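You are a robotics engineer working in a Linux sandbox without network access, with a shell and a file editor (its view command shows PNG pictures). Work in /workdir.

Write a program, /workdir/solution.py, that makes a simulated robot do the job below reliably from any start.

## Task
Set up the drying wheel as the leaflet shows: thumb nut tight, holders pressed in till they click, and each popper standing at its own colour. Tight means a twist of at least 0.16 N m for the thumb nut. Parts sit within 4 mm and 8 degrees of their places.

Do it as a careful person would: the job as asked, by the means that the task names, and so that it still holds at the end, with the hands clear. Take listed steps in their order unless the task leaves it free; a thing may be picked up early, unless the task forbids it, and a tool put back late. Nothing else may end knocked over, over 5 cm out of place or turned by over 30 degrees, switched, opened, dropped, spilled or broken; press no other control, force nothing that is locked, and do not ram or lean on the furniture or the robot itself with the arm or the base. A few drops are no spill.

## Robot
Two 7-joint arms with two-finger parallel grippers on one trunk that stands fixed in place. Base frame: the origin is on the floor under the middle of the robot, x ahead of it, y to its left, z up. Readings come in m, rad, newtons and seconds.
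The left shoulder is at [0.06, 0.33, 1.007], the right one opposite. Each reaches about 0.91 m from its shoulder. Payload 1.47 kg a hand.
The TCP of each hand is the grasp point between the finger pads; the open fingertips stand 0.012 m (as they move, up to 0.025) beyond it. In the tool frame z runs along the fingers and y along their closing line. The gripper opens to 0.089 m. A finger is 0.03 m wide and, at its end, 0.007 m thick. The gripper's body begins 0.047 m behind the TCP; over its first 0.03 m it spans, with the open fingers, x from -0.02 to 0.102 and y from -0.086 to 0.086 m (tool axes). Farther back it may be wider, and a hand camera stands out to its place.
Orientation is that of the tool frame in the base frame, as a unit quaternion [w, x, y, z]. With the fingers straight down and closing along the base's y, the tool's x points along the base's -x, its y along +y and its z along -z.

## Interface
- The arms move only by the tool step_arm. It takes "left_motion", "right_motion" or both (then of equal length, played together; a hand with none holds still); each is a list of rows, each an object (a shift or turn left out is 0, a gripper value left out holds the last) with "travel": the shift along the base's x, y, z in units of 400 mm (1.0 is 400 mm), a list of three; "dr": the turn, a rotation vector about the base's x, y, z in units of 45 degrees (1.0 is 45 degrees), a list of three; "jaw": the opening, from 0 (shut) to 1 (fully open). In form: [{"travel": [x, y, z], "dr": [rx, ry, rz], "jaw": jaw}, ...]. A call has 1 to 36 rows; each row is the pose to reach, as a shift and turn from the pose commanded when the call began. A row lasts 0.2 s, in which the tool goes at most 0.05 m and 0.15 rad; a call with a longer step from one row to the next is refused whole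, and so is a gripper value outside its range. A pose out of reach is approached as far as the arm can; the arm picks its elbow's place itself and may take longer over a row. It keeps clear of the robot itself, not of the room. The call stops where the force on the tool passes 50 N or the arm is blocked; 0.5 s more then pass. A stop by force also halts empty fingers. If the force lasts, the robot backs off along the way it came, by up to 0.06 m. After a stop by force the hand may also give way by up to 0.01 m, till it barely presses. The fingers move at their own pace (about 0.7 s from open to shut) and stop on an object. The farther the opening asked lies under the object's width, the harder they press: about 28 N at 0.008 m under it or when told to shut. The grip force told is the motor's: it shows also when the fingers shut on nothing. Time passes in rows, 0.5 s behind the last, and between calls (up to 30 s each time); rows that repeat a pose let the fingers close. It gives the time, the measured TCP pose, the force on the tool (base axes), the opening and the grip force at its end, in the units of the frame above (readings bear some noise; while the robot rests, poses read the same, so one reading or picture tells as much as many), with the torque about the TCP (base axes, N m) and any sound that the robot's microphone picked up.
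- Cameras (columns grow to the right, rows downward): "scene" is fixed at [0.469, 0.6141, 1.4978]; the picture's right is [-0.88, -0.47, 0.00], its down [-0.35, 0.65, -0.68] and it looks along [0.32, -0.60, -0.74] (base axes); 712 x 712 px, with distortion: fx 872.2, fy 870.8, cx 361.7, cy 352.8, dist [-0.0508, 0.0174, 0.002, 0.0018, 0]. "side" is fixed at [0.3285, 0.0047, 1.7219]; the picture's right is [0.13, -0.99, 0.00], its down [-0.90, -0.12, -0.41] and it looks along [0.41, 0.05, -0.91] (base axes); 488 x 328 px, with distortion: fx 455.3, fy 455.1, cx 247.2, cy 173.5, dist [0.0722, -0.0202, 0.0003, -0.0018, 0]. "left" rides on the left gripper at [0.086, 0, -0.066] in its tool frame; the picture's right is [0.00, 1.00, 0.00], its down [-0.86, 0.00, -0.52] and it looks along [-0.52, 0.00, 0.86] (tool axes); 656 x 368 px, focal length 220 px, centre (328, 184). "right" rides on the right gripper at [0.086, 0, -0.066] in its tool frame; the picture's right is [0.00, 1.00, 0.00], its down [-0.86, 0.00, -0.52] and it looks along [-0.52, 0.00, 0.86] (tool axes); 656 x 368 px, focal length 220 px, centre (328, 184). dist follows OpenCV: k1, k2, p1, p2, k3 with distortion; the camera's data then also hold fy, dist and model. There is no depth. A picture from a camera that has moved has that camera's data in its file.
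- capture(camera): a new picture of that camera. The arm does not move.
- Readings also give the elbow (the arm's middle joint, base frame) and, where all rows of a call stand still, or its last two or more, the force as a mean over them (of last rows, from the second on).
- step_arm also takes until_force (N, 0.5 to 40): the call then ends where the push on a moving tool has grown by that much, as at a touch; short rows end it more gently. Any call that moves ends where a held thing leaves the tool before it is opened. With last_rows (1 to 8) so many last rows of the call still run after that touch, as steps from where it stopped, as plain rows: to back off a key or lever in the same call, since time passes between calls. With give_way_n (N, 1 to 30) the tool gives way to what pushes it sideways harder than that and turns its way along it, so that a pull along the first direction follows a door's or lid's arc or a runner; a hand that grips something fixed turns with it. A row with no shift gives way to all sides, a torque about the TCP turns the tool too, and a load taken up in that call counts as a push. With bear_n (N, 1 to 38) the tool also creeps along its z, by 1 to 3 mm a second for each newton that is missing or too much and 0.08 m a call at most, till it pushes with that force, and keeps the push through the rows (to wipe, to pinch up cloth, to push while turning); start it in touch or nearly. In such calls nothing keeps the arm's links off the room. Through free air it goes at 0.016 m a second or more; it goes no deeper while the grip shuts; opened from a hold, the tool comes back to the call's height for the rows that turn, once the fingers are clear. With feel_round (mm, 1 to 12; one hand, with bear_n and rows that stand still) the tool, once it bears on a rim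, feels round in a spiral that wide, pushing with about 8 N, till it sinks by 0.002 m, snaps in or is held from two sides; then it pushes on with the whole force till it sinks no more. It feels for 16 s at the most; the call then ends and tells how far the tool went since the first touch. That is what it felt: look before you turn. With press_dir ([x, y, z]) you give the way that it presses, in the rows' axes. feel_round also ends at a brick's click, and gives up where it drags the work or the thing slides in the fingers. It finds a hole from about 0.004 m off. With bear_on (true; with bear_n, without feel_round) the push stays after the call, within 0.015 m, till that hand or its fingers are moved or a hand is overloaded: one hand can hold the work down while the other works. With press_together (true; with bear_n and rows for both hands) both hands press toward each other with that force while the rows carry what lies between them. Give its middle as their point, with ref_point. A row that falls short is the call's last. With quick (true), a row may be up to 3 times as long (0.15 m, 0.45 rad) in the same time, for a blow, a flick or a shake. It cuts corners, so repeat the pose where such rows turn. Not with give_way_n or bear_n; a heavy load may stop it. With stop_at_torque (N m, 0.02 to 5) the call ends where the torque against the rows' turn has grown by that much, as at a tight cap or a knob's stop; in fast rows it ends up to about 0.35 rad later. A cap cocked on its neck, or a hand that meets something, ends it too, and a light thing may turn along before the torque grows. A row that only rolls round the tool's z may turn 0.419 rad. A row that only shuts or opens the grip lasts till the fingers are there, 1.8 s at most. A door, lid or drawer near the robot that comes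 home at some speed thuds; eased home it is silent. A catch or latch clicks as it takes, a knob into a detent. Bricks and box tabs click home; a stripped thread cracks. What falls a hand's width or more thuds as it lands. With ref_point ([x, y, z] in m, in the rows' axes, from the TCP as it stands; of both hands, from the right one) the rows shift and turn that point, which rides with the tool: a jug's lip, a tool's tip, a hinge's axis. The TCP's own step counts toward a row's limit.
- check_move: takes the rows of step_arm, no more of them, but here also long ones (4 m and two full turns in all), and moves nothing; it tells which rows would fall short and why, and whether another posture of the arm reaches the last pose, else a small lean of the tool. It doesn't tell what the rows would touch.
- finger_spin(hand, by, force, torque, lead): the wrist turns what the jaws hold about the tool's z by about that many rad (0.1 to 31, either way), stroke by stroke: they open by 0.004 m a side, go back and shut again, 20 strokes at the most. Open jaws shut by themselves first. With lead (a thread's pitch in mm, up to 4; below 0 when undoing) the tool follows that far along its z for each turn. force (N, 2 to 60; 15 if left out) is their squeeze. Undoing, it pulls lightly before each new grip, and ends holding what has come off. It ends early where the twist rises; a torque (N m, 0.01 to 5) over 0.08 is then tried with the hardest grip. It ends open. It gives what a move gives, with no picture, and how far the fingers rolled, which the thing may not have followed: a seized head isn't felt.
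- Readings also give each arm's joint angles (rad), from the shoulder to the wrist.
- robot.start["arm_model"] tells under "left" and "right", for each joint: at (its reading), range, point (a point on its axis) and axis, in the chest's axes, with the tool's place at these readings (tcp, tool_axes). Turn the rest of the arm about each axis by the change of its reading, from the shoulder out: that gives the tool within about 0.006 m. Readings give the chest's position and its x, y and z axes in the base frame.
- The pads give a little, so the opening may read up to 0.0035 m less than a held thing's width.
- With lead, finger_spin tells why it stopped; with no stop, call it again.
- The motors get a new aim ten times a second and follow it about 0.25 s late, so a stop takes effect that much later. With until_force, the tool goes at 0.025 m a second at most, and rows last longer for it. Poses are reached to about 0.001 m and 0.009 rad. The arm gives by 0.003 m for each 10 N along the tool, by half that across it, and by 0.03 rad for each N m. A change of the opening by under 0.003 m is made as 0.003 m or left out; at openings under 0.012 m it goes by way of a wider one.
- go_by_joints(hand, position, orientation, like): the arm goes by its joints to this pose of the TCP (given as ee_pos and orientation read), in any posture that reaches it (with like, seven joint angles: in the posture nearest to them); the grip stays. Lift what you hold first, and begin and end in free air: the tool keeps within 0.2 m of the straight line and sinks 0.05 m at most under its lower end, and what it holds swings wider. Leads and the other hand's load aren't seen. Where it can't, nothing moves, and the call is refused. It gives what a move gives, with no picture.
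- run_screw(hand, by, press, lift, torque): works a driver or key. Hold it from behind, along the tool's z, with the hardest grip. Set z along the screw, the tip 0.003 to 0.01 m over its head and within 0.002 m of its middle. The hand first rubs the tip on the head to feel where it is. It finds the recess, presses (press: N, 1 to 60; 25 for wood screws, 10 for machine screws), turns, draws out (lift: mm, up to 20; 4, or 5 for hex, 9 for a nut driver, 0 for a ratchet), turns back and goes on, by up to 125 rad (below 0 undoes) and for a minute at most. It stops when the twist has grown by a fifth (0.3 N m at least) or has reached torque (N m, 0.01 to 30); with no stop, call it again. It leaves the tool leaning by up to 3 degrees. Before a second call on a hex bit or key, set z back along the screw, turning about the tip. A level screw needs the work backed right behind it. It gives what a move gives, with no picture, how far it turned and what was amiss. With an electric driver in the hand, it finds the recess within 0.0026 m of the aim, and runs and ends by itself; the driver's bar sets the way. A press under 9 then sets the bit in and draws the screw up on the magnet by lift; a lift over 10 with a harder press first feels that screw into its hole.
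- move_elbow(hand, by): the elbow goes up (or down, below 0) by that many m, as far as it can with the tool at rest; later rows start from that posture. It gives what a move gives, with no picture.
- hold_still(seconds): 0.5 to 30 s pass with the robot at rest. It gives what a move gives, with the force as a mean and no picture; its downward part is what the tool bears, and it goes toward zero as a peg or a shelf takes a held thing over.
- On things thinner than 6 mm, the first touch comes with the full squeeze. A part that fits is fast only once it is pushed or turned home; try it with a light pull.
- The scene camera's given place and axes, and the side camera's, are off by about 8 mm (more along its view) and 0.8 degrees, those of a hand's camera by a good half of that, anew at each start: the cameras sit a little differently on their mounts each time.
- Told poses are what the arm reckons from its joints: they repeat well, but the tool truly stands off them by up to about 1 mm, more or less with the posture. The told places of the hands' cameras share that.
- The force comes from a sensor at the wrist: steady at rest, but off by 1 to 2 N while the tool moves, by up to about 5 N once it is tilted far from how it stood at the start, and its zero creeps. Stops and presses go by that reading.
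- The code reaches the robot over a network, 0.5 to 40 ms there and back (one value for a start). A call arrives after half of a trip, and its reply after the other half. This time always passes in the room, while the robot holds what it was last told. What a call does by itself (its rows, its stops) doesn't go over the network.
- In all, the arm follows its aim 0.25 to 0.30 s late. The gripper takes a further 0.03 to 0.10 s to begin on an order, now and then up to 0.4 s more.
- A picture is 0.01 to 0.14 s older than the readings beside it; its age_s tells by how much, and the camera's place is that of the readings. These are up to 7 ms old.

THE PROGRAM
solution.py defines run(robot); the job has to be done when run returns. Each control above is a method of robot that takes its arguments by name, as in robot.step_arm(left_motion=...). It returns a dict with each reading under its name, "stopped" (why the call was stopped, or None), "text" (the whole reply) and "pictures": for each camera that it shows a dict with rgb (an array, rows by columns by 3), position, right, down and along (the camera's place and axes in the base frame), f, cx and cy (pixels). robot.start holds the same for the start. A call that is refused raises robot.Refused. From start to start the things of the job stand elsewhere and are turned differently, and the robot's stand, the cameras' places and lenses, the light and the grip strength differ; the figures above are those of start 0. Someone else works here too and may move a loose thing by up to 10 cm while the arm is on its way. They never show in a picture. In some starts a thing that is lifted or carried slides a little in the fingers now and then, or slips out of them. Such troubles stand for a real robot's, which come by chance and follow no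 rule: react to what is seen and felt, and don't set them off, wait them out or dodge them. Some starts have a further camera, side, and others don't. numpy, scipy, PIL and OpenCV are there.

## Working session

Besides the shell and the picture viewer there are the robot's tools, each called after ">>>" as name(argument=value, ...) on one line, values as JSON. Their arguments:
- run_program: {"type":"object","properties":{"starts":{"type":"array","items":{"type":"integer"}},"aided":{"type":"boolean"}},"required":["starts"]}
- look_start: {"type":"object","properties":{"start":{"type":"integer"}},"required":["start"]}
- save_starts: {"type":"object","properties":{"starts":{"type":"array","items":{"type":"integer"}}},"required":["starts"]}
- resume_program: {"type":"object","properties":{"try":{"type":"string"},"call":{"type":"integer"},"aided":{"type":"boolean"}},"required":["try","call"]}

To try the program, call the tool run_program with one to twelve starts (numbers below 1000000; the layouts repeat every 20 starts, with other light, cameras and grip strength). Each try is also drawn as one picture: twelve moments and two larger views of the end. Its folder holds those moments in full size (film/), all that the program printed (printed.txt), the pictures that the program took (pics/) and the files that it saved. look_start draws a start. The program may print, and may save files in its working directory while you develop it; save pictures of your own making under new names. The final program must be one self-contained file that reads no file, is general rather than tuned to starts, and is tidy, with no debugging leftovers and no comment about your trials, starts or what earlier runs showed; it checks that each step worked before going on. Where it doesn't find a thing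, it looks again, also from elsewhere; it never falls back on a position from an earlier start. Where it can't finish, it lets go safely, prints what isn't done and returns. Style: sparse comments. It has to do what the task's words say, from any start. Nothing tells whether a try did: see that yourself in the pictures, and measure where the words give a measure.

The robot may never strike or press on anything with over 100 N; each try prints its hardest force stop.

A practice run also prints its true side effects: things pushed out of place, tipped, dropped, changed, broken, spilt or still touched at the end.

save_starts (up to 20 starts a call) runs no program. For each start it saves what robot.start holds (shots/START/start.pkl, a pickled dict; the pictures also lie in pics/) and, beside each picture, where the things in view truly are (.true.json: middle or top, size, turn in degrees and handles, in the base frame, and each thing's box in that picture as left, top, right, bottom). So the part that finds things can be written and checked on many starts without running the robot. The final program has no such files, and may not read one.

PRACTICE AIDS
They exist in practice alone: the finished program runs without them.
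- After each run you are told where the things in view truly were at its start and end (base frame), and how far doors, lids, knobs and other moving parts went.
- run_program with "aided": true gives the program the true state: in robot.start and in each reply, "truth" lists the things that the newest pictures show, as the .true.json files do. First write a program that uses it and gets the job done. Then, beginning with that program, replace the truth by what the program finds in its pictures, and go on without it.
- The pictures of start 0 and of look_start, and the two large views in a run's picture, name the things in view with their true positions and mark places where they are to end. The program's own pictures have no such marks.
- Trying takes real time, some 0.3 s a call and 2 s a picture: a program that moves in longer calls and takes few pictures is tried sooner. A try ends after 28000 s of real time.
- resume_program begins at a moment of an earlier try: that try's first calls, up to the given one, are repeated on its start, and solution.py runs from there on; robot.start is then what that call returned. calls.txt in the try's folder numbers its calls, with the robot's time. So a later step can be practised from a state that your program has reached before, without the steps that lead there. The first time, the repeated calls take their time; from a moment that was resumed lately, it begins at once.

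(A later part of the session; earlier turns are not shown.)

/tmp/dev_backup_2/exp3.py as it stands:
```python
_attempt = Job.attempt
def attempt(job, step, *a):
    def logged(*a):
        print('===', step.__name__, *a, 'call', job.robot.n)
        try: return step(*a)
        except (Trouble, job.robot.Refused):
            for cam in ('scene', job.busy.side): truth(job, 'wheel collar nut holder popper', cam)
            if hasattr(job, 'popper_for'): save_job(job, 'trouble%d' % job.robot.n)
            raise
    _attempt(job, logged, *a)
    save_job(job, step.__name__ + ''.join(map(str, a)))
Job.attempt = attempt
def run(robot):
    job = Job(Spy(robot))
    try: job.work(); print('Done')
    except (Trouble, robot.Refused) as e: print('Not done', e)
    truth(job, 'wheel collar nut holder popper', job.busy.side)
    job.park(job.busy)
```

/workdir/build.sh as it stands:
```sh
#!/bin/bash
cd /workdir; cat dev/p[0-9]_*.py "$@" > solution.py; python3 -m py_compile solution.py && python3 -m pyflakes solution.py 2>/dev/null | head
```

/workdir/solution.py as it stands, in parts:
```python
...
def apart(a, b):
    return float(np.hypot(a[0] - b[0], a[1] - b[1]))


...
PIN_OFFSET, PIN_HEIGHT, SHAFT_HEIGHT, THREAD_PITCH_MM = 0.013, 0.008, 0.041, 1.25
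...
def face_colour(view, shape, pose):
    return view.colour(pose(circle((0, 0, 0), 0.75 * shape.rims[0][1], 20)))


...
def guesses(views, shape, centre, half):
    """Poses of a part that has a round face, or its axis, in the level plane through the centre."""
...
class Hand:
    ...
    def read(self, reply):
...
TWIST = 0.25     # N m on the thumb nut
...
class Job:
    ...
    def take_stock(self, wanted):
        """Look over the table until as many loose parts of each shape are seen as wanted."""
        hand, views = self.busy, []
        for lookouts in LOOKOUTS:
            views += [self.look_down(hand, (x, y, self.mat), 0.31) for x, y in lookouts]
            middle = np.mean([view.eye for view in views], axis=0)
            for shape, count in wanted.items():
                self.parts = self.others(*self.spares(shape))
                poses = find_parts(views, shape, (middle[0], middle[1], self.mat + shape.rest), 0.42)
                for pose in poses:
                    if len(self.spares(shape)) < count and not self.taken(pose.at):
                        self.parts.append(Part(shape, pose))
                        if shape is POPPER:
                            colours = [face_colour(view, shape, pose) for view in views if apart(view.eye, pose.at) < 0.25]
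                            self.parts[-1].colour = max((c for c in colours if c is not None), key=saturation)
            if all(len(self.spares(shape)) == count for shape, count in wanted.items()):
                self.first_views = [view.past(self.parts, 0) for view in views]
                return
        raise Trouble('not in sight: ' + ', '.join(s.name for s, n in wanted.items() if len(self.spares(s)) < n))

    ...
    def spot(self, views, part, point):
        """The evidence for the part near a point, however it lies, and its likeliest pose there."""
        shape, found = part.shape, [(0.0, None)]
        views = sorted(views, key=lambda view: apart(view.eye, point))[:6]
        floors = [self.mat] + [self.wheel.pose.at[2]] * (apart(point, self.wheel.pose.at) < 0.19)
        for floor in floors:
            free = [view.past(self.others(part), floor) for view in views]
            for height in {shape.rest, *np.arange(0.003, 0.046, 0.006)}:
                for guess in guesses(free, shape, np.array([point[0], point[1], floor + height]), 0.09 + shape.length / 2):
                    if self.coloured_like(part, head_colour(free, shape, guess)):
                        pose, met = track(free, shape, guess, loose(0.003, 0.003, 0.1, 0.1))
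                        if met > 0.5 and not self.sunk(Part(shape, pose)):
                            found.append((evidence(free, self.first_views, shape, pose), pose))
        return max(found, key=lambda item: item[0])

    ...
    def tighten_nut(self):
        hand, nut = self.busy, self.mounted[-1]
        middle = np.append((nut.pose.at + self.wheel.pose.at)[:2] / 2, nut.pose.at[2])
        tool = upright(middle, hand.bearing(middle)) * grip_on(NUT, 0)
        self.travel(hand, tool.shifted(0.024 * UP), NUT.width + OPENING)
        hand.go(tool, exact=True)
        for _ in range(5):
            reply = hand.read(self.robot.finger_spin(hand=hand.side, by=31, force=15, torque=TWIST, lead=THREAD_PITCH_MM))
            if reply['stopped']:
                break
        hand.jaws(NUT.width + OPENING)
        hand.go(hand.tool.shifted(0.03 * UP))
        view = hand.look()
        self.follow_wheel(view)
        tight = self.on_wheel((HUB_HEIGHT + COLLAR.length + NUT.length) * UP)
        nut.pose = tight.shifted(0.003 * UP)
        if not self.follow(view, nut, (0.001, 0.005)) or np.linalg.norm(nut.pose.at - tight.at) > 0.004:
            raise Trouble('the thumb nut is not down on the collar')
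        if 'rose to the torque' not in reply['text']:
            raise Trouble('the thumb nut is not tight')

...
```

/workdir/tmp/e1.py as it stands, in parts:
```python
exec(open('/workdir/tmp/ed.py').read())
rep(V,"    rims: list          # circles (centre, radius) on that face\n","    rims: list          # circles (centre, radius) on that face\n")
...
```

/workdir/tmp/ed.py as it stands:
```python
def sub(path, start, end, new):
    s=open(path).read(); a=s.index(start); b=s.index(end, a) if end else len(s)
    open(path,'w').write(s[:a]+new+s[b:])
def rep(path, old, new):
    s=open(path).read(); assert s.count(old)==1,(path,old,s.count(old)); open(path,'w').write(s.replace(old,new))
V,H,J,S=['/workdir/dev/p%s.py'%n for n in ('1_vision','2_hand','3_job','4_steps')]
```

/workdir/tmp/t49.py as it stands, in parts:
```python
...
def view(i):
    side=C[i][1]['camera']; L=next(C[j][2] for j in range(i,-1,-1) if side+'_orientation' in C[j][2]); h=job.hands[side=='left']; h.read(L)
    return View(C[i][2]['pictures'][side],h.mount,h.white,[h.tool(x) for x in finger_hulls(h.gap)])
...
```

```bash
cd /workdir && python3 - <<'E'
exec(open('/workdir/tmp/ed.py').read())
rep(J, """                            colours = [face_colour(view, shape, pose) for view in views if apart(view.eye, pose.at) < 0.25]
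""", """                            near = [view for view in views if apart(view.eye, pose.at) < 0.25]
                            colours = [face_colour(view, shape, pose) for view in near]
""")
rep(J, """                for guess in guesses(free, shape, np.array([point[0], point[1], floor + height]), 0.09 + shape.length / 2):
""", """                centre = np.array([point[0], point[1], floor + height])
                for guess in guesses(free, shape, centre, 0.09 + shape.length / 2):
""")
rep(S, """            reply = hand.read(self.robot.finger_spin(hand=hand.side, by=31, force=15, torque=TWIST, lead=THREAD_PITCH_MM))
            if reply['stopped']:
""", """            reply = self.robot.finger_spin(hand=hand.side, by=31, force=15, torque=TWIST, lead=THREAD_PITCH_MM)
            if hand.read(reply)['stopped']:
""")
E
./build.sh; awk 'length>120' solution.py | wc -l; wc -l solution.py; grep -n "open(\|pickle\|truth\|print(" solution.py; sed -n 536,546p solution.py; sed -n 758,768p solution.py; sed -n 1352,1362p solution.py; rm -rf /tmp/dev_backup_6; cp -r dev /tmp/dev_backup_6
```

```text
0
1598 solution.py
1592:        print('Done.')
1594:        print('Not done: %s. Not yet fitted: %s.' % (trouble, ', '.join(job.undone()) or 'nothing'))
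1598:        print('The hand could not be taken away: %s.' % trouble)
        return np.concatenate(rows)

    fit = least_squares(misses, np.zeros(12), x_scale=1e-3)
    return *unpack(fit.x), float(np.sqrt(np.mean(fit.fun[8:] ** 2)))

# ---------------------------------------------------------------- the hands

CAMERA_AT = np.array([0.086, 0.0, -0.066])
CAMERA_AXIS = np.array([-0.5172, 0.0, 0.8559])
CAMERA_DOWN = np.radians(31)  # the lean at which the camera looks straight down
FINGERS_DOWN = Rot.from_quat([1, 0, 0, 0])

    def placing(self, pose):
        """The tool pose that puts the load at this pose."""
        return pose * self.grip.inverse()


# ---------------------------------------------------------------- the job

# Where the camera looks down from (x, y), in rounds; later rounds are for what has not been found.
LOOKOUTS = [[(0.60, -0.15), (0.72, -0.15), (0.76, 0.05), (0.74, 0.18), (0.66, 0.24), (0.58, 0.18), (0.62, 0.02)],
            [(0.48, -0.28), (0.48, -0.08), (0.48, 0.12), (0.60, -0.36), (0.76, -0.28)]]
                    self.put_back(self.busy)
                return step(*arguments)
            except (Trouble, self.robot.Refused):
                if tries_left == 1:
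                    raise

    # ---- the leaflet's steps

    def survey(self):
        self.mounted = []
        self.meet_wheel()
```

```bash
cd /workdir && python3 - <<'E'
p='dev/p1_vision.py'
s=open(p).read().rstrip('\n')+'\n\n\n'
open(p,'w').write(s)
E
./build.sh; sed -n 537,544p solution.py; md5sum solution.py
```

```text
    fit = least_squares(misses, np.zeros(12), x_scale=1e-3)
    return *unpack(fit.x), float(np.sqrt(np.mean(fit.fun[8:] ** 2)))


# ---------------------------------------------------------------- the hands

CAMERA_AT = np.array([0.086, 0.0, -0.066])
dc6742d890076bb422a3dac94eb4f951  solution.py
```

>>> run_program(starts=[32,33,34,35,36,37,38,39,40,41,42,43])

```text
start 32: the program ran to its end; ended at 926 s after 548 calls; force stops 0; side effects: none; picture: runs/039_start32/film.png
truly, at the start (base frame, m): turner motor middle [0.676, 0.025, 0.801], turned -90.0 degrees; drying wheel middle [0.756, -0.155, 0.761], turned -150.0 degrees; clamp collar middle [0.596, -0.11, 0.753], turned -90.0 degrees; popper middle [0.741, 0.215, 0.806], turned 60.0 degrees; popper middle [0.811, 0.27, 0.806], turned 85.0 degrees; popper middle [0.741, 0.16, 0.806], turned 110.0 degrees; popper middle [0.811, 0.16, 0.806], turned 60.0 degrees; popper middle [0.811, 0.215, 0.806], turned 85.0 degrees; popper middle [0.741, 0.27, 0.806], turned 110.0 degrees; thumb nut middle [0.596, -0.185, 0.757], turned -90.0 degrees; lure holder middle [0.656, 0.27, 0.768], turned -90.0 degrees; lure holder middle [0.656, 0.215, 0.768], turned -90.0 degrees; lure holder middle [0.656, 0.16, 0.768], turned -90.0 degrees; lure holder middle [0.586, 0.27, 0.768], turned -90.0 degrees; lure holder middle [0.586, 0.215, 0.768], turned -90.0 degrees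; lure holder middle [0.586, 0.16, 0.768], turned -90.0 degrees
truly, at the end (base frame, m): turner motor middle [0.675, 0.026, 0.801], turned -91.0 degrees; drying wheel middle [0.675, 0.026, 0.823], turned -85.0 degrees; clamp collar middle [0.675, 0.026, 0.839], turned -114.0 degrees; popper middle [0.741, 0.215, 0.806], turned 60.0 degrees; popper middle [0.811, 0.27, 0.806], turned 85.0 degrees; popper middle [0.741, 0.16, 0.806], turned 110.0 degrees; popper middle [0.811, 0.16, 0.806], turned 60.0 degrees; popper middle [0.811, 0.215, 0.806], turned 85.0 degrees; popper middle [0.741, 0.27, 0.806], turned 110.0 degrees; thumb nut middle [0.675, 0.026, 0.851], turned -67.0 degrees; lure holder middle [0.616, 0.054, 0.826], turned -43.0 degrees; lure holder middle [0.681, -0.039, 0.827], turned -75.0 degrees; lure holder middle [0.67, 0.091, 0.826], turned -78.0 degrees; lure holder middle [0.544, -0.024, 0.758], turned 143.0 degrees; lure holder middle [0.734, -0.002, 0.826], turned -109.0 degrees; lure holder middle [0.728, 0.063, 0.826], turned -68.0 degrees
Not done: the left hand fell short of its goal. Not yet fitted: 1 holder, 6 popper.

start 33: the program ran to its end; ended at 789 s after 467 calls; force stops 0; side effects: none; picture: runs/039_start33/film.png
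truly, at the start (base frame, m): turner motor middle [0.676, 0.025, 0.801], turned -90.0 degrees; drying wheel middle [0.756, -0.155, 0.761], turned -150.0 degrees; clamp collar middle [0.596, -0.11, 0.753], turned -90.0 degrees; popper middle [0.741, 0.215, 0.806], turned 60.0 degrees; popper middle [0.811, 0.27, 0.806], turned 85.0 degrees; popper middle [0.741, 0.16, 0.806], turned 110.0 degrees; popper middle [0.811, 0.16, 0.806], turned 60.0 degrees; popper middle [0.811, 0.215, 0.806], turned 85.0 degrees; popper middle [0.741, 0.27, 0.806], turned 110.0 degrees; thumb nut middle [0.596, -0.185, 0.757], turned -90.0 degrees; lure holder middle [0.656, 0.27, 0.768], turned -90.0 degrees; lure holder middle [0.656, 0.215, 0.768], turned -90.0 degrees; lure holder middle [0.656, 0.16, 0.768], turned -90.0 degrees; lure holder middle [0.586, 0.27, 0.768], turned -90.0 degrees; lure holder middle [0.586, 0.215, 0.768], turned -90.0 degrees; lure holder middle [0.586, 0.16, 0.768], turned -90.0 degrees
truly, at the end (base frame, m): turner motor middle [0.677, 0.025, 0.801], turned -90.0 degrees; drying wheel middle [0.677, 0.026, 0.823], turned -88.0 degrees; clamp collar middle [0.614, -0.059, 0.753], turned -92.0 degrees; popper middle [0.741, 0.215, 0.806], turned 60.0 degrees; popper middle [0.811, 0.27, 0.806], turned 85.0 degrees; popper middle [0.741, 0.16, 0.806], turned 110.0 degrees; popper middle [0.811, 0.16, 0.806], turned 60.0 degrees; popper middle [0.811, 0.215, 0.806], turned 85.0 degrees; popper middle [0.741, 0.27, 0.806], turned 110.0 degrees; thumb nut middle [0.596, -0.185, 0.757], turned -90.0 degrees; lure holder middle [0.656, 0.27, 0.768], turned -90.0 degrees; lure holder middle [0.656, 0.215, 0.768], turned -90.0 degrees; lure holder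 middle [0.656, 0.16, 0.768], turned -90.0 degrees; lure holder middle [0.586, 0.27, 0.768], turned -90.0 degrees; lure holder middle [0.586, 0.215, 0.768], turned -90.0 degrees; lure holder middle [0.586, 0.16, 0.768], turned -90.0 degrees
Not done: the left hand was stopped on its way. Not yet fitted: 1 clamp collar, 1 thumb nut, 6 holder, 6 popper.

start 34: the program ran to its end; ended at 936 s after 540 calls; force stops 0; side effects: none; picture: runs/039_start34/film.png
truly, at the start (base frame, m): turner motor middle [0.676, 0.025, 0.801], turned -90.0 degrees; drying wheel middle [0.756, -0.155, 0.761], turned -150.0 degrees; clamp collar middle [0.596, -0.11, 0.753], turned -90.0 degrees; popper middle [0.741, 0.215, 0.806], turned 60.0 degrees; popper middle [0.811, 0.27, 0.806], turned 85.0 degrees; popper middle [0.741, 0.16, 0.806], turned 110.0 degrees; popper middle [0.811, 0.16, 0.806], turned 60.0 degrees; popper middle [0.811, 0.215, 0.806], turned 85.0 degrees; popper middle [0.741, 0.27, 0.806], turned 110.0 degrees; thumb nut middle [0.596, -0.185, 0.757], turned -90.0 degrees; lure holder middle [0.656, 0.27, 0.768], turned -90.0 degrees; lure holder middle [0.656, 0.215, 0.768], turned -90.0 degrees; lure holder middle [0.656, 0.16, 0.768], turned -90.0 degrees; lure holder middle [0.586, 0.27, 0.768], turned -90.0 degrees; lure holder middle [0.586, 0.215, 0.768], turned -90.0 degrees; lure holder middle [0.586, 0.16, 0.768], turned -90.0 degrees
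truly, at the end (base frame, m): turner motor middle [0.676, 0.025, 0.801], turned -90.0 degrees; drying wheel middle [0.676, 0.025, 0.823], turned -87.0 degrees; clamp collar middle [0.676, 0.025, 0.839], turned -112.0 degrees; popper middle [0.679, -0.04, 0.879], turned -10.0 degrees; popper middle [0.734, -0.004, 0.879], turned 75.0 degrees; popper middle [0.731, 0.061, 0.879], turned 150.0 degrees; popper middle [0.673, 0.09, 0.879], turned 33.0 degrees; popper middle [0.618, 0.054, 0.879], turned 67.0 degrees; popper middle [0.622, -0.01, 0.879], turned 85.0 degrees; thumb nut middle [0.676, 0.025, 0.851], turned -67.0 degrees; lure holder middle [0.618, 0.055, 0.826], turned -47.0 degrees; lure holder middle [0.68, -0.04, 0.826], turned -86.0 degrees; lure holder middle [0.673, 0.09, 0.826], turned -81.0 degrees; lure holder middle [0.622, -0.01, 0.826], turned -54.0 degrees; lure holder middle [0.731, 0.061, 0.826], turned -73.0 degrees; lure holder middle [0.734, -0.004, 0.826], turned -114.0 degrees
Done.

start 35: the program ran to its end; ended at 890 s after 525 calls; force stops 0; side effects: none; picture: runs/039_start35/film.png
truly, at the start (base frame, m): turner motor middle [0.676, 0.025, 0.801], turned -90.0 degrees; drying wheel middle [0.756, -0.155, 0.761], turned -150.0 degrees; clamp collar middle [0.596, -0.11, 0.753], turned -90.0 degrees; popper middle [0.741, 0.215, 0.806], turned 60.0 degrees; popper middle [0.811, 0.27, 0.806], turned 85.0 degrees; popper middle [0.741, 0.16, 0.806], turned 110.0 degrees; popper middle [0.811, 0.16, 0.806], turned 60.0 degrees; popper middle [0.811, 0.215, 0.806], turned 85.0 degrees; popper middle [0.741, 0.27, 0.806], turned 110.0 degrees; thumb nut middle [0.596, -0.185, 0.757], turned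 -90.0 degrees; lure holder middle [0.656, 0.27, 0.768], turned -90.0 degrees; lure holder middle [0.656, 0.215, 0.768], turned -90.0 degrees; lure holder middle [0.656, 0.16, 0.768], turned -90.0 degrees; lure holder middle [0.586, 0.27, 0.768], turned -90.0 degrees; lure holder middle [0.586, 0.215, 0.768], turned -90.0 degrees; lure holder middle [0.586, 0.16, 0.768], turned -90.0 degrees
truly, at the end (base frame, m): turner motor middle [0.676, 0.025, 0.801], turned -90.0 degrees; drying wheel middle [0.676, 0.025, 0.823], turned -91.0 degrees; clamp collar middle [0.676, 0.025, 0.839], turned -118.0 degrees; popper middle [0.675, -0.04, 0.879], turned -11.0 degrees; popper middle [0.732, -0.009, 0.879], turned 94.0 degrees; popper middle [0.733, 0.056, 0.879], turned 152.0 degrees; popper middle [0.678, 0.09, 0.879], turned 34.0 degrees; popper middle [0.621, 0.059, 0.879], turned 70.0 degrees; popper middle [0.619, -0.007, 0.879], turned 54.0 degrees; thumb nut middle [0.676, 0.025, 0.851], turned -64.0 degrees; lure holder middle [0.621, 0.059, 0.826], turned -50.0 degrees; lure holder middle [0.675, -0.04, 0.826], turned -86.0 degrees; lure holder middle [0.678, 0.09, 0.826], turned -83.0 degrees; lure holder middle [0.619, -0.006, 0.826], turned -54.0 degrees; lure holder middle [0.733, 0.056, 0.826], turned -73.0 degrees; lure holder middle [0.732, -0.009, 0.826], turned -120.0 degrees
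Done.

start 36: the program ran to its end; ended at 920 s after 561 calls; force stops 0; side effects: none; picture: runs/039_start36/film.png
truly, at the start (base frame, m): turner motor middle [0.676, 0.025, 0.801], turned -90.0 degrees; drying wheel middle [0.756, -0.155, 0.761], turned -150.0 degrees; clamp collar middle [0.596, -0.11, 0.753], turned -90.0 degrees; popper middle [0.741, 0.215, 0.806], turned 60.0 degrees; popper middle [0.811, 0.27, 0.806], turned 85.0 degrees; popper middle [0.741, 0.16, 0.806], turned 110.0 degrees; popper middle [0.811, 0.16, 0.806], turned 60.0 degrees; popper middle [0.811, 0.215, 0.806], turned 85.0 degrees; popper middle [0.741, 0.27, 0.806], turned 110.0 degrees; thumb nut middle [0.596, -0.185, 0.757], turned -90.0 degrees; lure holder middle [0.656, 0.27, 0.768], turned -90.0 degrees; lure holder middle [0.656, 0.215, 0.768], turned -90.0 degrees; lure holder middle [0.656, 0.16, 0.768], turned -90.0 degrees; lure holder middle [0.586, 0.27, 0.768], turned -90.0 degrees; lure holder middle [0.586, 0.215, 0.768], turned -90.0 degrees; lure holder middle [0.586, 0.16, 0.768], turned -90.0 degrees
truly, at the end (base frame, m): turner motor middle [0.676, 0.025, 0.801], turned -90.0 degrees; drying wheel middle [0.676, 0.026, 0.823], turned -90.0 degrees; clamp collar middle [0.676, 0.025, 0.839], turned -117.0 degrees; popper middle [0.676, -0.04, 0.879], turned -11.0 degrees; popper middle [0.733, -0.007, 0.879], turned 73.0 degrees; popper middle [0.732, 0.058, 0.879], turned 153.0 degrees; popper middle [0.676, 0.091, 0.879], turned 31.0 degrees; popper middle [0.62, 0.057, 0.879], turned 68.0 degrees; popper middle [0.62, -0.007, 0.879], turned 85.0 degrees; thumb nut middle [0.676, 0.025, 0.851], turned -64.0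 degrees; lure holder middle [0.676, 0.091, 0.826], turned -75.0 degrees; lure holder middle [0.676, -0.039, 0.826], turned -78.0 degrees; lure holder middle [0.62, 0.058, 0.826], turned 159.0 degrees; lure holder middle [0.62, -0.007, 0.826], turned -55.0 degrees; lure holder middle [0.732, 0.058, 0.826], turned -78.0 degrees; lure holder middle [0.733, -0.007, 0.826], turned -120.0 degrees
Done.

start 37: the program ran to its end; ended at 1041 s after 632 calls; force stops 0; side effects: none; picture: runs/039_start37/film.png
truly, at the start (base frame, m): turner motor middle [0.676, 0.025, 0.801], turned -90.0 degrees; drying wheel middle [0.756, -0.155, 0.761], turned -150.0 degrees; clamp collar middle [0.596, -0.11, 0.753], turned -90.0 degrees; popper middle [0.741, 0.215, 0.806], turned 60.0 degrees; popper middle [0.811, 0.27, 0.806], turned 85.0 degrees; popper middle [0.741, 0.16, 0.806], turned 110.0 degrees; popper middle [0.811, 0.16, 0.806], turned 60.0 degrees; popper middle [0.811, 0.215, 0.806], turned 85.0 degrees; popper middle [0.741, 0.27, 0.806], turned 110.0 degrees; thumb nut middle [0.596, -0.185, 0.757], turned -90.0 degrees; lure holder middle [0.656, 0.27, 0.768], turned -90.0 degrees; lure holder middle [0.656, 0.215, 0.768], turned -90.0 degrees; lure holder middle [0.656, 0.16, 0.768], turned -90.0 degrees; lure holder middle [0.586, 0.27, 0.768], turned -90.0 degrees; lure holder middle [0.586, 0.215, 0.768], turned -90.0 degrees; lure holder middle [0.586, 0.16, 0.768], turned -90.0 degrees
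truly, at the end (base frame, m): turner motor middle [0.675, 0.024, 0.801], turned -90.0 degrees; drying wheel middle [0.675, 0.025, 0.823], turned -91.0 degrees; clamp collar middle [0.675, 0.025, 0.839], turned -63.0 degrees; popper middle [0.675, -0.04, 0.879], turned -12.0 degrees; popper middle [0.731, -0.009, 0.879], turned 75.0 degrees; popper middle [0.732, 0.056, 0.879], turned 152.0 degrees; popper middle [0.676, 0.089, 0.879], turned 32.0 degrees; popper middle [0.619, 0.057, 0.879], turned 67.0 degrees; popper middle [0.619, -0.008, 0.879], turned 83.0 degrees; thumb nut middle [0.675, 0.024, 0.851], turned -65.0 degrees; lure holder middle [0.674, -0.04, 0.826], turned -66.0 degrees; lure holder middle [0.731, -0.009, 0.826], turned -116.0 degrees; lure holder middle [0.619, 0.058, 0.826], turned 161.0 degrees; lure holder middle [0.618, -0.008, 0.826], turned -56.0 degrees; lure holder middle [0.732, 0.056, 0.826], turned -73.0 degrees; lure holder middle [0.676, 0.09, 0.826], turned -122.0 degrees
Done.

start 38: the program ran to its end; ended at 944 s after 577 calls; force stops 0; side effects: none; picture: runs/039_start38/film.png
truly, at the start (base frame, m): turner motor middle [0.676, 0.025, 0.801], turned -90.0 degrees; drying wheel middle [0.756, -0.155, 0.761], turned -150.0 degrees; clamp collar middle [0.596, -0.11, 0.753], turned -90.0 degrees; popper middle [0.741, 0.215, 0.806], turned 60.0 degrees; popper middle [0.811, 0.27, 0.806], turned 85.0 degrees; popper middle [0.741, 0.16, 0.806], turned 110.0 degrees; popper middle [0.811, 0.16, 0.806], turned 60.0 degrees; popper middle [0.811, 0.215, 0.806], turned 85.0 degrees; popper middle [0.741, 0.27, 0.806], turned 110.0 degrees; thumb nut middle [0.596, -0.185, 0.757], turned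 -90.0 degrees; lure holder middle [0.656, 0.27, 0.768], turned -90.0 degrees; lure holder middle [0.656, 0.215, 0.768], turned -90.0 degrees; lure holder middle [0.656, 0.16, 0.768], turned -90.0 degrees; lure holder middle [0.586, 0.27, 0.768], turned -90.0 degrees; lure holder middle [0.586, 0.215, 0.768], turned -90.0 degrees; lure holder middle [0.586, 0.16, 0.768], turned -90.0 degrees
truly, at the end (base frame, m): turner motor middle [0.676, 0.025, 0.801], turned -90.0 degrees; drying wheel middle [0.676, 0.025, 0.823], turned -91.0 degrees; clamp collar middle [0.676, 0.025, 0.839], turned -118.0 degrees; popper middle [0.676, -0.04, 0.879], turned -11.0 degrees; popper middle [0.732, -0.008, 0.879], turned 43.0 degrees; popper middle [0.733, 0.057, 0.879], turned 154.0 degrees; popper middle [0.678, 0.09, 0.879], turned 22.0 degrees; popper middle [0.62, 0.059, 0.879], turned 68.0 degrees; popper middle [0.619, -0.007, 0.879], turned 64.0 degrees; thumb nut middle [0.676, 0.025, 0.851], turned -66.0 degrees; lure holder middle [0.619, -0.006, 0.826], turned -35.0 degrees; lure holder middle [0.677, 0.09, 0.826], turned -79.0 degrees; lure holder middle [0.675, -0.04, 0.826], turned -96.0 degrees; lure holder middle [0.621, 0.059, 0.826], turned -70.0 degrees; lure holder middle [0.732, -0.008, 0.826], turned -114.0 degrees; lure holder middle [0.733, 0.057, 0.826], turned -81.0 degrees
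Done.

start 39: the program ran to its end; ended at 948 s after 563 calls; force stops 0; side effects: none; picture: runs/039_start39/film.png
truly, at the start (base frame, m): turner motor middle [0.676, 0.025, 0.801], turned -90.0 degrees; drying wheel middle [0.756, -0.155, 0.761], turned -150.0 degrees; clamp collar middle [0.596, -0.11, 0.753], turned -90.0 degrees; popper middle [0.741, 0.215, 0.806], turned 60.0 degrees; popper middle [0.811, 0.27, 0.806], turned 85.0 degrees; popper middle [0.741, 0.16, 0.806], turned 110.0 degrees; popper middle [0.811, 0.16, 0.806], turned 60.0 degrees; popper middle [0.811, 0.215, 0.806], turned 85.0 degrees; popper middle [0.741, 0.27, 0.806], turned 110.0 degrees; thumb nut middle [0.596, -0.185, 0.757], turned -90.0 degrees; lure holder middle [0.656, 0.27, 0.768], turned -90.0 degrees; lure holder middle [0.656, 0.215, 0.768], turned -90.0 degrees; lure holder middle [0.656, 0.16, 0.768], turned -90.0 degrees; lure holder middle [0.586, 0.27, 0.768], turned -90.0 degrees; lure holder middle [0.586, 0.215, 0.768], turned -90.0 degrees; lure holder middle [0.586, 0.16, 0.768], turned -90.0 degrees
truly, at the end (base frame, m): turner motor middle [0.676, 0.025, 0.801], turned -90.0 degrees; drying wheel middle [0.677, 0.025, 0.823], turned -88.0 degrees; clamp collar middle [0.677, 0.025, 0.839], turned -117.0 degrees; popper middle [0.679, -0.04, 0.879], turned -11.0 degrees; popper middle [0.734, -0.005, 0.879], turned 74.0 degrees; popper middle [0.732, 0.059, 0.879], turned 151.0 degrees; popper middle [0.674, 0.09, 0.879], turned 32.0 degrees; popper middle [0.619, 0.056, 0.879], turned 67.0 degrees; popper middle [0.622, -0.01, 0.879], turned 84.0 degrees; thumb nut middle [0.676, 0.025, 0.851], turned -69.0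 degrees; lure holder middle [0.621, -0.009, 0.826], turned -35.0 degrees; lure holder middle [0.674, 0.09, 0.826], turned -79.0 degrees; lure holder middle [0.679, -0.04, 0.826], turned -95.0 degrees; lure holder middle [0.619, 0.056, 0.826], turned -69.0 degrees; lure holder middle [0.734, -0.005, 0.826], turned -112.0 degrees; lure holder middle [0.732, 0.059, 0.826], turned -83.0 degrees
Done.

start 40: the program ran to its end; ended at 920 s after 536 calls; force stops 0; side effects: none; picture: runs/039_start40/film.png
truly, at the start (base frame, m): turner motor middle [0.676, 0.025, 0.801], turned -90.0 degrees; drying wheel middle [0.756, -0.155, 0.761], turned -150.0 degrees; clamp collar middle [0.596, -0.11, 0.753], turned -90.0 degrees; popper middle [0.741, 0.215, 0.806], turned 60.0 degrees; popper middle [0.811, 0.27, 0.806], turned 85.0 degrees; popper middle [0.741, 0.16, 0.806], turned 110.0 degrees; popper middle [0.811, 0.16, 0.806], turned 60.0 degrees; popper middle [0.811, 0.215, 0.806], turned 85.0 degrees; popper middle [0.741, 0.27, 0.806], turned 110.0 degrees; thumb nut middle [0.596, -0.185, 0.757], turned -90.0 degrees; lure holder middle [0.656, 0.27, 0.768], turned -90.0 degrees; lure holder middle [0.656, 0.215, 0.768], turned -90.0 degrees; lure holder middle [0.656, 0.16, 0.768], turned -90.0 degrees; lure holder middle [0.586, 0.27, 0.768], turned -90.0 degrees; lure holder middle [0.586, 0.215, 0.768], turned -90.0 degrees; lure holder middle [0.586, 0.16, 0.768], turned -90.0 degrees
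truly, at the end (base frame, m): turner motor middle [0.676, 0.025, 0.801], turned -90.0 degrees; drying wheel middle [0.676, 0.025, 0.823], turned -90.0 degrees; clamp collar middle [0.676, 0.025, 0.839], turned -114.0 degrees; popper middle [0.677, -0.04, 0.879], turned -22.0 degrees; popper middle [0.733, -0.007, 0.879], turned 42.0 degrees; popper middle [0.732, 0.058, 0.879], turned 151.0 degrees; popper middle [0.676, 0.09, 0.879], turned 32.0 degrees; popper middle [0.62, 0.057, 0.879], turned 67.0 degrees; popper middle [0.895, 0.25, 0.759], turned 83.0 degrees; thumb nut middle [0.676, 0.025, 0.851], turned -74.0 degrees; lure holder middle [0.62, 0.057, 0.826], turned -46.0 degrees; lure holder middle [0.677, -0.04, 0.826], turned -84.0 degrees; lure holder middle [0.676, 0.09, 0.826], turned -82.0 degrees; lure holder middle [0.62, -0.008, 0.826], turned -54.0 degrees; lure holder middle [0.733, -0.007, 0.826], turned -112.0 degrees; lure holder middle [0.732, 0.058, 0.826], turned -77.0 degrees
Not done: the left hand fell short of its goal. Not yet fitted: 1 popper.

start 41: the program ran to its end; ended at 894 s after 524 calls; force stops 0; side effects: none; picture: runs/039_start41/film.png
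truly, at the start (base frame, m): turner motor middle [0.676, 0.025, 0.801], turned -90.0 degrees; drying wheel middle [0.756, -0.155, 0.761], turned -150.0 degrees; clamp collar middle [0.596, -0.11, 0.753], turned -90.0 degrees; popper middle [0.741, 0.215, 0.806], turned 60.0 degrees; popper middle [0.811, 0.27, 0.806], turned 85.0 degrees; popper middle [0.741, 0.16, 0.806], turned 110.0 degrees; popper middle [0.811, 0.16, 0.806], turned 60.0 degrees; popper middle [0.811, 0.215, 0.806], turned 85.0 degrees; popper middle [0.741, 0.27, 0.806], turned 110.0 degrees; thumb nut middle [0.596, -0.185, 0.757], turned -90.0 degrees; lure holder middle [0.656, 0.27, 0.768], turned -90.0 degrees; lure holder middle [0.656, 0.215, 0.768], turned -90.0 degrees; lure holder middle [0.656, 0.16, 0.768], turned -90.0 degrees; lure holder middle [0.586, 0.27, 0.768], turned -90.0 degrees; lure holder middle [0.586, 0.215, 0.768], turned -90.0 degrees; lure holder middle [0.586, 0.16, 0.768], turned -90.0 degrees
truly, at the end (base frame, m): turner motor middle [0.676, 0.025, 0.801], turned -90.0 degrees; drying wheel middle [0.676, 0.025, 0.823], turned -88.0 degrees; clamp collar middle [0.676, 0.025, 0.839], turned -116.0 degrees; popper middle [0.679, -0.04, 0.879], turned -11.0 degrees; popper middle [0.734, -0.005, 0.879], turned 74.0 degrees; popper middle [0.731, 0.06, 0.879], turned 152.0 degrees; popper middle [0.673, 0.09, 0.879], turned 32.0 degrees; popper middle [0.618, 0.055, 0.879], turned 68.0 degrees; popper middle [0.621, -0.01, 0.879], turned 84.0 degrees; thumb nut middle [0.676, 0.025, 0.851], turned -64.0 degrees; lure holder middle [0.618, 0.055, 0.826], turned -47.0 degrees; lure holder middle [0.679, -0.04, 0.826], turned -78.0 degrees; lure holder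 middle [0.673, 0.09, 0.826], turned -79.0 degrees; lure holder middle [0.621, -0.01, 0.826], turned -53.0 degrees; lure holder middle [0.731, 0.06, 0.826], turned -71.0 degrees; lure holder middle [0.734, -0.005, 0.826], turned -117.0 degrees
Done.

start 42: the program ran to its end; ended at 1132 s after 681 calls; force stops 0; side effects: none; picture: runs/039_start42/film.png
truly, at the start (base frame, m): turner motor middle [0.676, 0.025, 0.801], turned -90.0 degrees; drying wheel middle [0.756, -0.155, 0.761], turned -150.0 degrees; clamp collar middle [0.596, -0.11, 0.753], turned -90.0 degrees; popper middle [0.741, 0.215, 0.806], turned 60.0 degrees; popper middle [0.811, 0.27, 0.806], turned 85.0 degrees; popper middle [0.741, 0.16, 0.806], turned 110.0 degrees; popper middle [0.811, 0.16, 0.806], turned 60.0 degrees; popper middle [0.811, 0.215, 0.806], turned 85.0 degrees; popper middle [0.741, 0.27, 0.806], turned 110.0 degrees; thumb nut middle [0.596, -0.185, 0.757], turned -90.0 degrees; lure holder middle [0.656, 0.27, 0.768], turned -90.0 degrees; lure holder middle [0.656, 0.215, 0.768], turned -90.0 degrees; lure holder middle [0.656, 0.16, 0.768], turned -90.0 degrees; lure holder middle [0.586, 0.27, 0.768], turned -90.0 degrees; lure holder middle [0.586, 0.215, 0.768], turned -90.0 degrees; lure holder middle [0.586, 0.16, 0.768], turned -90.0 degrees
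truly, at the end (base frame, m): turner motor middle [0.676, 0.025, 0.801], turned -90.0 degrees; drying wheel middle [0.676, 0.025, 0.823], turned -89.0 degrees; clamp collar middle [0.676, 0.025, 0.839], turned -115.0 degrees; popper middle [0.678, -0.04, 0.879], turned -11.0 degrees; popper middle [0.733, -0.006, 0.879], turned 74.0 degrees; popper middle [0.732, 0.059, 0.879], turned 153.0 degrees; popper middle [0.672, 0.09, 0.879], turned 31.0 degrees; popper middle [0.619, 0.056, 0.879], turned 68.0 degrees; popper middle [0.621, -0.009, 0.879], turned 84.0 degrees; thumb nut middle [0.676, 0.025, 0.851], turned -66.0 degrees; lure holder middle [0.619, 0.056, 0.826], turned -49.0 degrees; lure holder middle [0.678, -0.04, 0.826], turned -86.0 degrees; lure holder middle [0.674, 0.09, 0.827], turned -80.0 degrees; lure holder middle [0.621, -0.009, 0.826], turned -52.0 degrees; lure holder middle [0.733, -0.006, 0.826], turned -110.0 degrees; lure holder middle [0.731, 0.059, 0.826], turned -79.0 degrees
Done.

start 43: the program ran to its end; ended at 729 s after 409 calls; force stops 0; side effects: none; picture: runs/039_start43/film.png
truly, at the start (base frame, m): turner motor middle [0.676, 0.025, 0.801], turned -90.0 degrees; drying wheel middle [0.756, -0.155, 0.761], turned -150.0 degrees; clamp collar middle [0.596, -0.11, 0.753], turned -90.0 degrees; popper middle [0.741, 0.215, 0.806], turned 60.0 degrees; popper middle [0.811, 0.27, 0.806], turned 85.0 degrees; popper middle [0.741, 0.16, 0.806], turned 110.0 degrees; popper middle [0.811, 0.16, 0.806], turned 60.0 degrees; popper middle [0.811, 0.215, 0.806], turned 85.0 degrees; popper middle [0.741, 0.27, 0.806], turned 110.0 degrees; thumb nut middle [0.596, -0.185, 0.757], turned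 -90.0 degrees; lure holder middle [0.656, 0.27, 0.768], turned -90.0 degrees; lure holder middle [0.656, 0.215, 0.768], turned -90.0 degrees; lure holder middle [0.656, 0.16, 0.768], turned -90.0 degrees; lure holder middle [0.586, 0.27, 0.768], turned -90.0 degrees; lure holder middle [0.586, 0.215, 0.768], turned -90.0 degrees; lure holder middle [0.586, 0.16, 0.768], turned -90.0 degrees
truly, at the end (base frame, m): turner motor middle [0.676, 0.025, 0.801], turned -90.0 degrees; drying wheel middle [0.676, 0.026, 0.823], turned -88.0 degrees; clamp collar middle [0.676, 0.025, 0.839], turned -117.0 degrees; popper middle [0.741, 0.215, 0.806], turned 60.0 degrees; popper middle [0.811, 0.27, 0.806], turned 85.0 degrees; popper middle [0.741, 0.16, 0.806], turned 110.0 degrees; popper middle [0.811, 0.16, 0.806], turned 60.0 degrees; popper middle [0.811, 0.215, 0.806], turned 85.0 degrees; popper middle [0.741, 0.27, 0.806], turned 110.0 degrees; thumb nut middle [0.676, 0.025, 0.851], turned -65.0 degrees; lure holder middle [0.674, 0.091, 0.826], turned -76.0 degrees; lure holder middle [0.733, -0.005, 0.826], turned -117.0 degrees; lure holder middle [0.677, -0.039, 0.826], turned -103.0 degrees; lure holder middle [0.618, 0.057, 0.826], turned -70.0 degrees; lure holder middle [0.766, 0.066, 0.758], turned -147.0 degrees; lure holder middle [0.731, 0.059, 0.827], turned -83.0 degrees
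Not done: a holder cannot be gripped where it lies. Not yet fitted: 1 holder, 6 popper.
```

```bash
cd /workdir; ls runs/039_start32 runs/039_start32/film; ls runs/039_start32/pics | wc -l; head -5 runs/039_start32/calls.txt | cut -c1-300; sed -n '330,548p' runs/039_start32/calls.txt | cut -c1-110 | head -60; cat tmp/mk6.py; cat dev/exp3.py
```

```text
runs/039_start32:
calls.txt
film
film.png
pics
printed.txt
solution.py

runs/039_start32/film:
00_0s.png
01_25s.png
02_57s.png
03_90s.png
04_116s.png
05_144s.png
06_291s.png
07_380s.png
08_468s.png
09_609s.png
10_751s.png
11_926s.png
162
1 3.1 s go_by_joints
2 6.3 s go_by_joints
3 8.8 s step_arm
4 8.8 s capture
5 11.5 s step_arm
330 597.9 s step_arm
331 599.0 s step_arm
332 600.1 s step_arm
333 601.2 s step_arm
334 602.4 s step_arm
335 604.9 s step_arm
336 606.0 s step_arm
337 607.1 s step_arm
338 608.2 s step_arm
339 609.4 s step_arm
340 610.5 s step_arm
341 611.6 s step_arm
342 613.8 s step_arm
343 615.5 s step_arm
344 616.4 s step_arm
345 617.6 s step_arm
346 619.5 s step_arm
347 623.6 s step_arm
348 623.6 s capture
349 624.8 s step_arm
350 627.1 s step_arm
351 627.1 s capture
352 628.5 s step_arm
353 629.8 s step_arm
354 631.1 s step_arm
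355 633.4 s step_arm
356 635.9 s step_arm
357 635.9 s capture
358 637.3 s step_arm
359 638.2 s step_arm
360 640.1 s step_arm
361 641.2 s step_arm
362 642.4 s step_arm
363 643.5 s step_arm
364 644.6 s step_arm
365 645.7 s step_arm
366 647.2 s step_arm
367 648.6 s step_arm
368 649.7 s step_arm
369 650.8 s step_arm
370 650.8 s capture
371 652.2 s step_arm
372 653.1 s step_arm
373 654.8 s step_arm
374 654.8 s capture
375 656.0 s step_arm
376 656.9 s step_arm
377 659.0 s step_arm
378 659.0 s capture
379 660.4 s step_arm
380 661.7 s step_arm
381 662.8 s step_arm
382 663.7 s step_arm
383 666.0 s step_arm
384 666.0 s capture
385 667.3 s step_arm
386 668.2 s step_arm
387 670.5 s step_arm
388 670.5 s capture
389 671.8 s step_arm
# usage: mk6.py RUN:JOB:SEED:STEPS:PDROP ...
import sys,re,os
C={}
for a in sys.argv[1:]:
    run,job,seed,steps,p=a.split(':')
    n=int(re.findall(r'SAVED %s call (\d+)'%job,open('/workdir/runs/%s/log.txt'%run).read())[-1])
    L=[l.split() for l in open('/workdir/runs/%s/calls.txt'%run) if l[0].isdigit()]
    off=int(os.environ.get('OFF',0)); t=float(next(l[1] for l in L if int(l[0])==n+off)); C[t]=(run,job,int(seed),int(steps),float(p)); print(run,'call',n+off,'t',t)
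open('/tmp/params.py','w').write('CASES = %r\n%s\n'%(C,os.environ.get('EXTRA','')))
os.system('cd /workdir; ./build.sh dev/spy.py /tmp/params.py dev/exp6.py')
_run = run
def run(robot):
    _run(Spy(robot))
```

View /workdir/runs/039_start32/film.png

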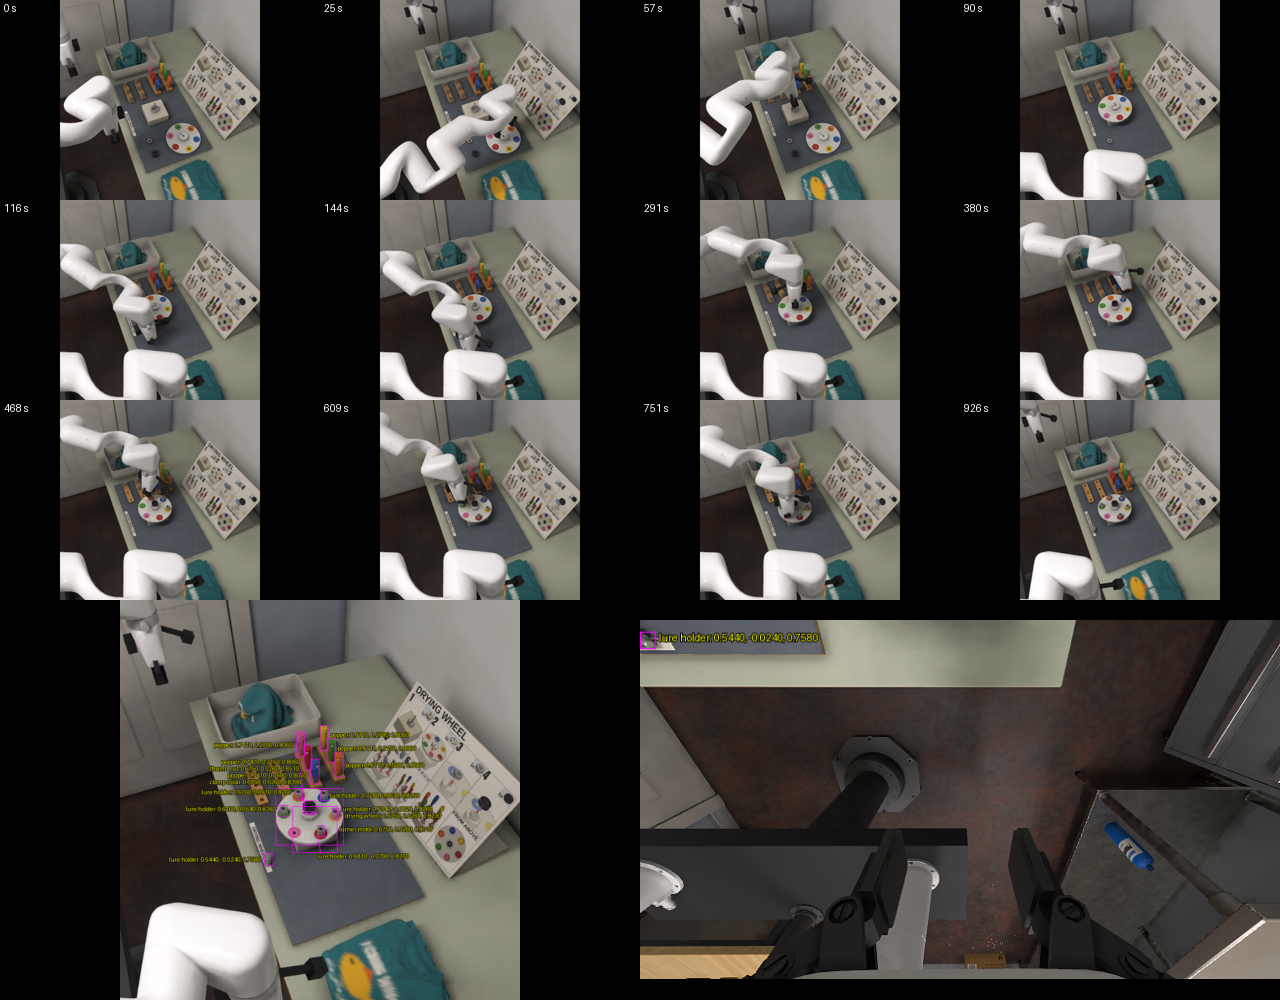

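```bash
cd /workdir && sed -n 80,140p dev/spy.py; cat dev/exp6.py; ./build.sh dev/spy.py dev/exp3.py
```

```text
              busy=job.hands.index(job.busy), pf=[ix(p) if p in job.parts else None for p in job.popper_for], hands=[(P(h.mount), h.white, h.mat) for h in job.hands], extra=[(p.lost, p.home and P(p.home)) for p in job.parts])
    if name == 'survey':
        pickle.dump([dict(v.__dict__, rgb=v.rgb.astype(np.float16), told=None) for v in job.first_views], open('views.pkl', 'wb'))
    st['views'] = getattr(job, 'views_from', None)
    pickle.dump(st, open(name + '.job', 'wb')); print('SAVED', name, 'call', job.robot.n)
def load_job(robot, path):
    st = pickle.load(open(path, 'rb')); Q = lambda p: Pose(p[0], Rot.from_quat(p[1]))
    job = Job(robot); S = {s.name: s for s in (MOTOR, WHEEL, COLLAR, NUT, HOLDER, POPPER)}
    job.mat, job.ring_colours, job.kit = st['mat'], st['rings'], st['kit']
    job.parts = [Part(S[n], Q(p), c) for n, p, c in st['parts']]
    for p, (lost, home) in zip(job.parts, st.get('extra', [])): p.lost, p.home = lost, home and Q(home)
    job.mounted = [job.parts[i] for i in st['mounted']]
    job.seated = {k: job.parts[i] for k, i in st['seated'].items()}; job.standing = {k: job.parts[i] for k, i in st['standing'].items()}
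    job.wheel, job.motor = [next(p for p in job.parts if p.shape is s) for s in (WHEEL, MOTOR)]
    job.busy = job.hands[st['busy']]
    job.popper_for = [None if i is None else job.parts[i] for i in st.get('pf', [])]
    for h, (m, w, c) in zip(job.hands, st['hands']): h.mount, h.white, h.mat = Q(m), w, (job.mat if c is True else c or None)
    job.views_from = st.get('views') or path.rsplit('/', 1)[0]
    job.first_views = []
    if 'racks' in st:
        job.racks = st['racks']
        for d in pickle.load(open(job.views_from + '/views.pkl', 'rb')):
            v = View.__new__(View); v.__dict__.update(d); v.rgb = v.rgb.astype(np.float32); job.first_views.append(v)
    else:
        sys.path.insert(0, '/workdir/tmp'); import oldviews
        o = oldviews.survey(job.views_from.rsplit('/', 1)[1]); first = [Part(S[n], Q(p), c) for n, p, c in o['st']['parts']]
        for v in o['views']:
            m, white, _ = o['st']['hands'][v['side'] == 'left']; w, x, y, z = v['q']; tool = Pose(np.array(v['pos']), Rot.from_quat([x, y, z, w]))
            job.first_views.append(View(v['pic'], Q(m), white, [tool(h) for h in finger_hulls(v['gap'])]).past(first, 0))
        job.kit = np.array([p.pose.at[:2] for p in first])
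        job.racks = np.vstack([rack_between(a, b) for sh in RACKS for a, b in combinations([p for p in first if p.shape is sh], 2) if apart(a.pose.at, b.pose.at) < 0.062])
    return job
def truth(job, names, cam='scene'):
    o = job.robot.capture(camera=cam)
    print("  TRUTH", [(t["name"][-3:], *np.round(np.array(t["centre"]) * 1000).astype(int).tolist(), int(t["yaw"]), t["tilt"]) for t in o.get('truth') or [] if any(n in t['name'] for n in names.split()) and (t['name'] not in ('popper', 'lure holder') or t['centre'][1] < 0.12)])
VERBOSE = True
# practice drops: open the fingers somewhere on the next level carry
SLIP = {'armed': None}
_play = Hand.play
def play(hand, rows, **options):
    far = np.linalg.norm(rows[-1].get('travel', [0, 0, 0])[:2]) * 0.4
    if SLIP['armed'] is not None and hand.load and far > 0.05:
        i = int(SLIP['armed'] * (len(rows) - 1)); SLIP['armed'] = None
        rows = [dict(r) for r in rows[:i + 3]]
        for r in rows[i:]: r['jaw'] = (hand.load.shape.width + 0.012) / FULL_GAP
        print('!!! practice drop of', hand.load.shape.name, 'call', hand.robot.n)
        hand.robot.step_arm(**{hand.side + '_motion': rows})
        rows, options = [{'jaw': 0}] * 2, {}
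    return _play(hand, rows, **options)
Hand.play = play
_attempt = Job.attempt
def attempt(job, step, *a):
    def logged(*a):
        print('===', step.__name__, *a, 'call', job.robot.n)
        try: return step(*a)
        except (Trouble, job.robot.Refused) as e:
            print('!!! Trouble:', e, 'call', job.robot.n)
            if job.robot.truth: truth(job, 'wheel collar nut holder popper', job.busy.side)
            if job.popper_for: save_job(job, 'trouble%d' % job.robot.n)
            raise
    r = _attempt(job, logged, *a)
def run(robot):
    o = robot.hold_still(seconds=0.5)
    RUN, JOB, SEED, STEPS, PDROP = CASES[min(CASES, key=lambda t: abs(t - robot.start['t']))]
    robot.start = {**pickle.load(open('/workdir/shots/1/start.pkl','rb')), **o}
    job = load_job(Spy(robot), '/workdir/runs/%s/%s.job' % (RUN, JOB))
    if 'PREP' in globals(): PREP(job, RUN)
    rng = np.random.default_rng(SEED)
    shapes = [p.shape for p in job.mounted]
    seats = sorted(range(6), key=lambda seat: -job.wheel.pose(SEATS[seat])[0])
    todo = [(job.mount_wheel,)] * (WHEEL not in shapes) + [(job.mount_collar,)] * (COLLAR not in shapes) + [(job.start_nut,), (job.tighten_nut,)] * (NUT not in shapes)
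    todo += [(job.seat_holder, s) for s in seats if s not in job.seated] + [(job.stand_popper, s) for s in seats if s not in job.standing] + [(job.inspect,)]
    for step in todo[:STEPS]:
        SLIP['armed'] = rng.random() * 0.9 if rng.random() < PDROP and step[0] not in (job.tighten_nut, job.inspect) else None
        t0 = job.robot.n
        try:
            job.attempt(*step); print('!!! ok', step[0].__name__, step[1:], 'calls', t0, job.robot.n)
        except (Trouble, robot.Refused) as t:
            print('!!! FAILED', step[0].__name__, step[1:], t)
            if step[0] != job.stand_popper: break
    job.withdraw()
```

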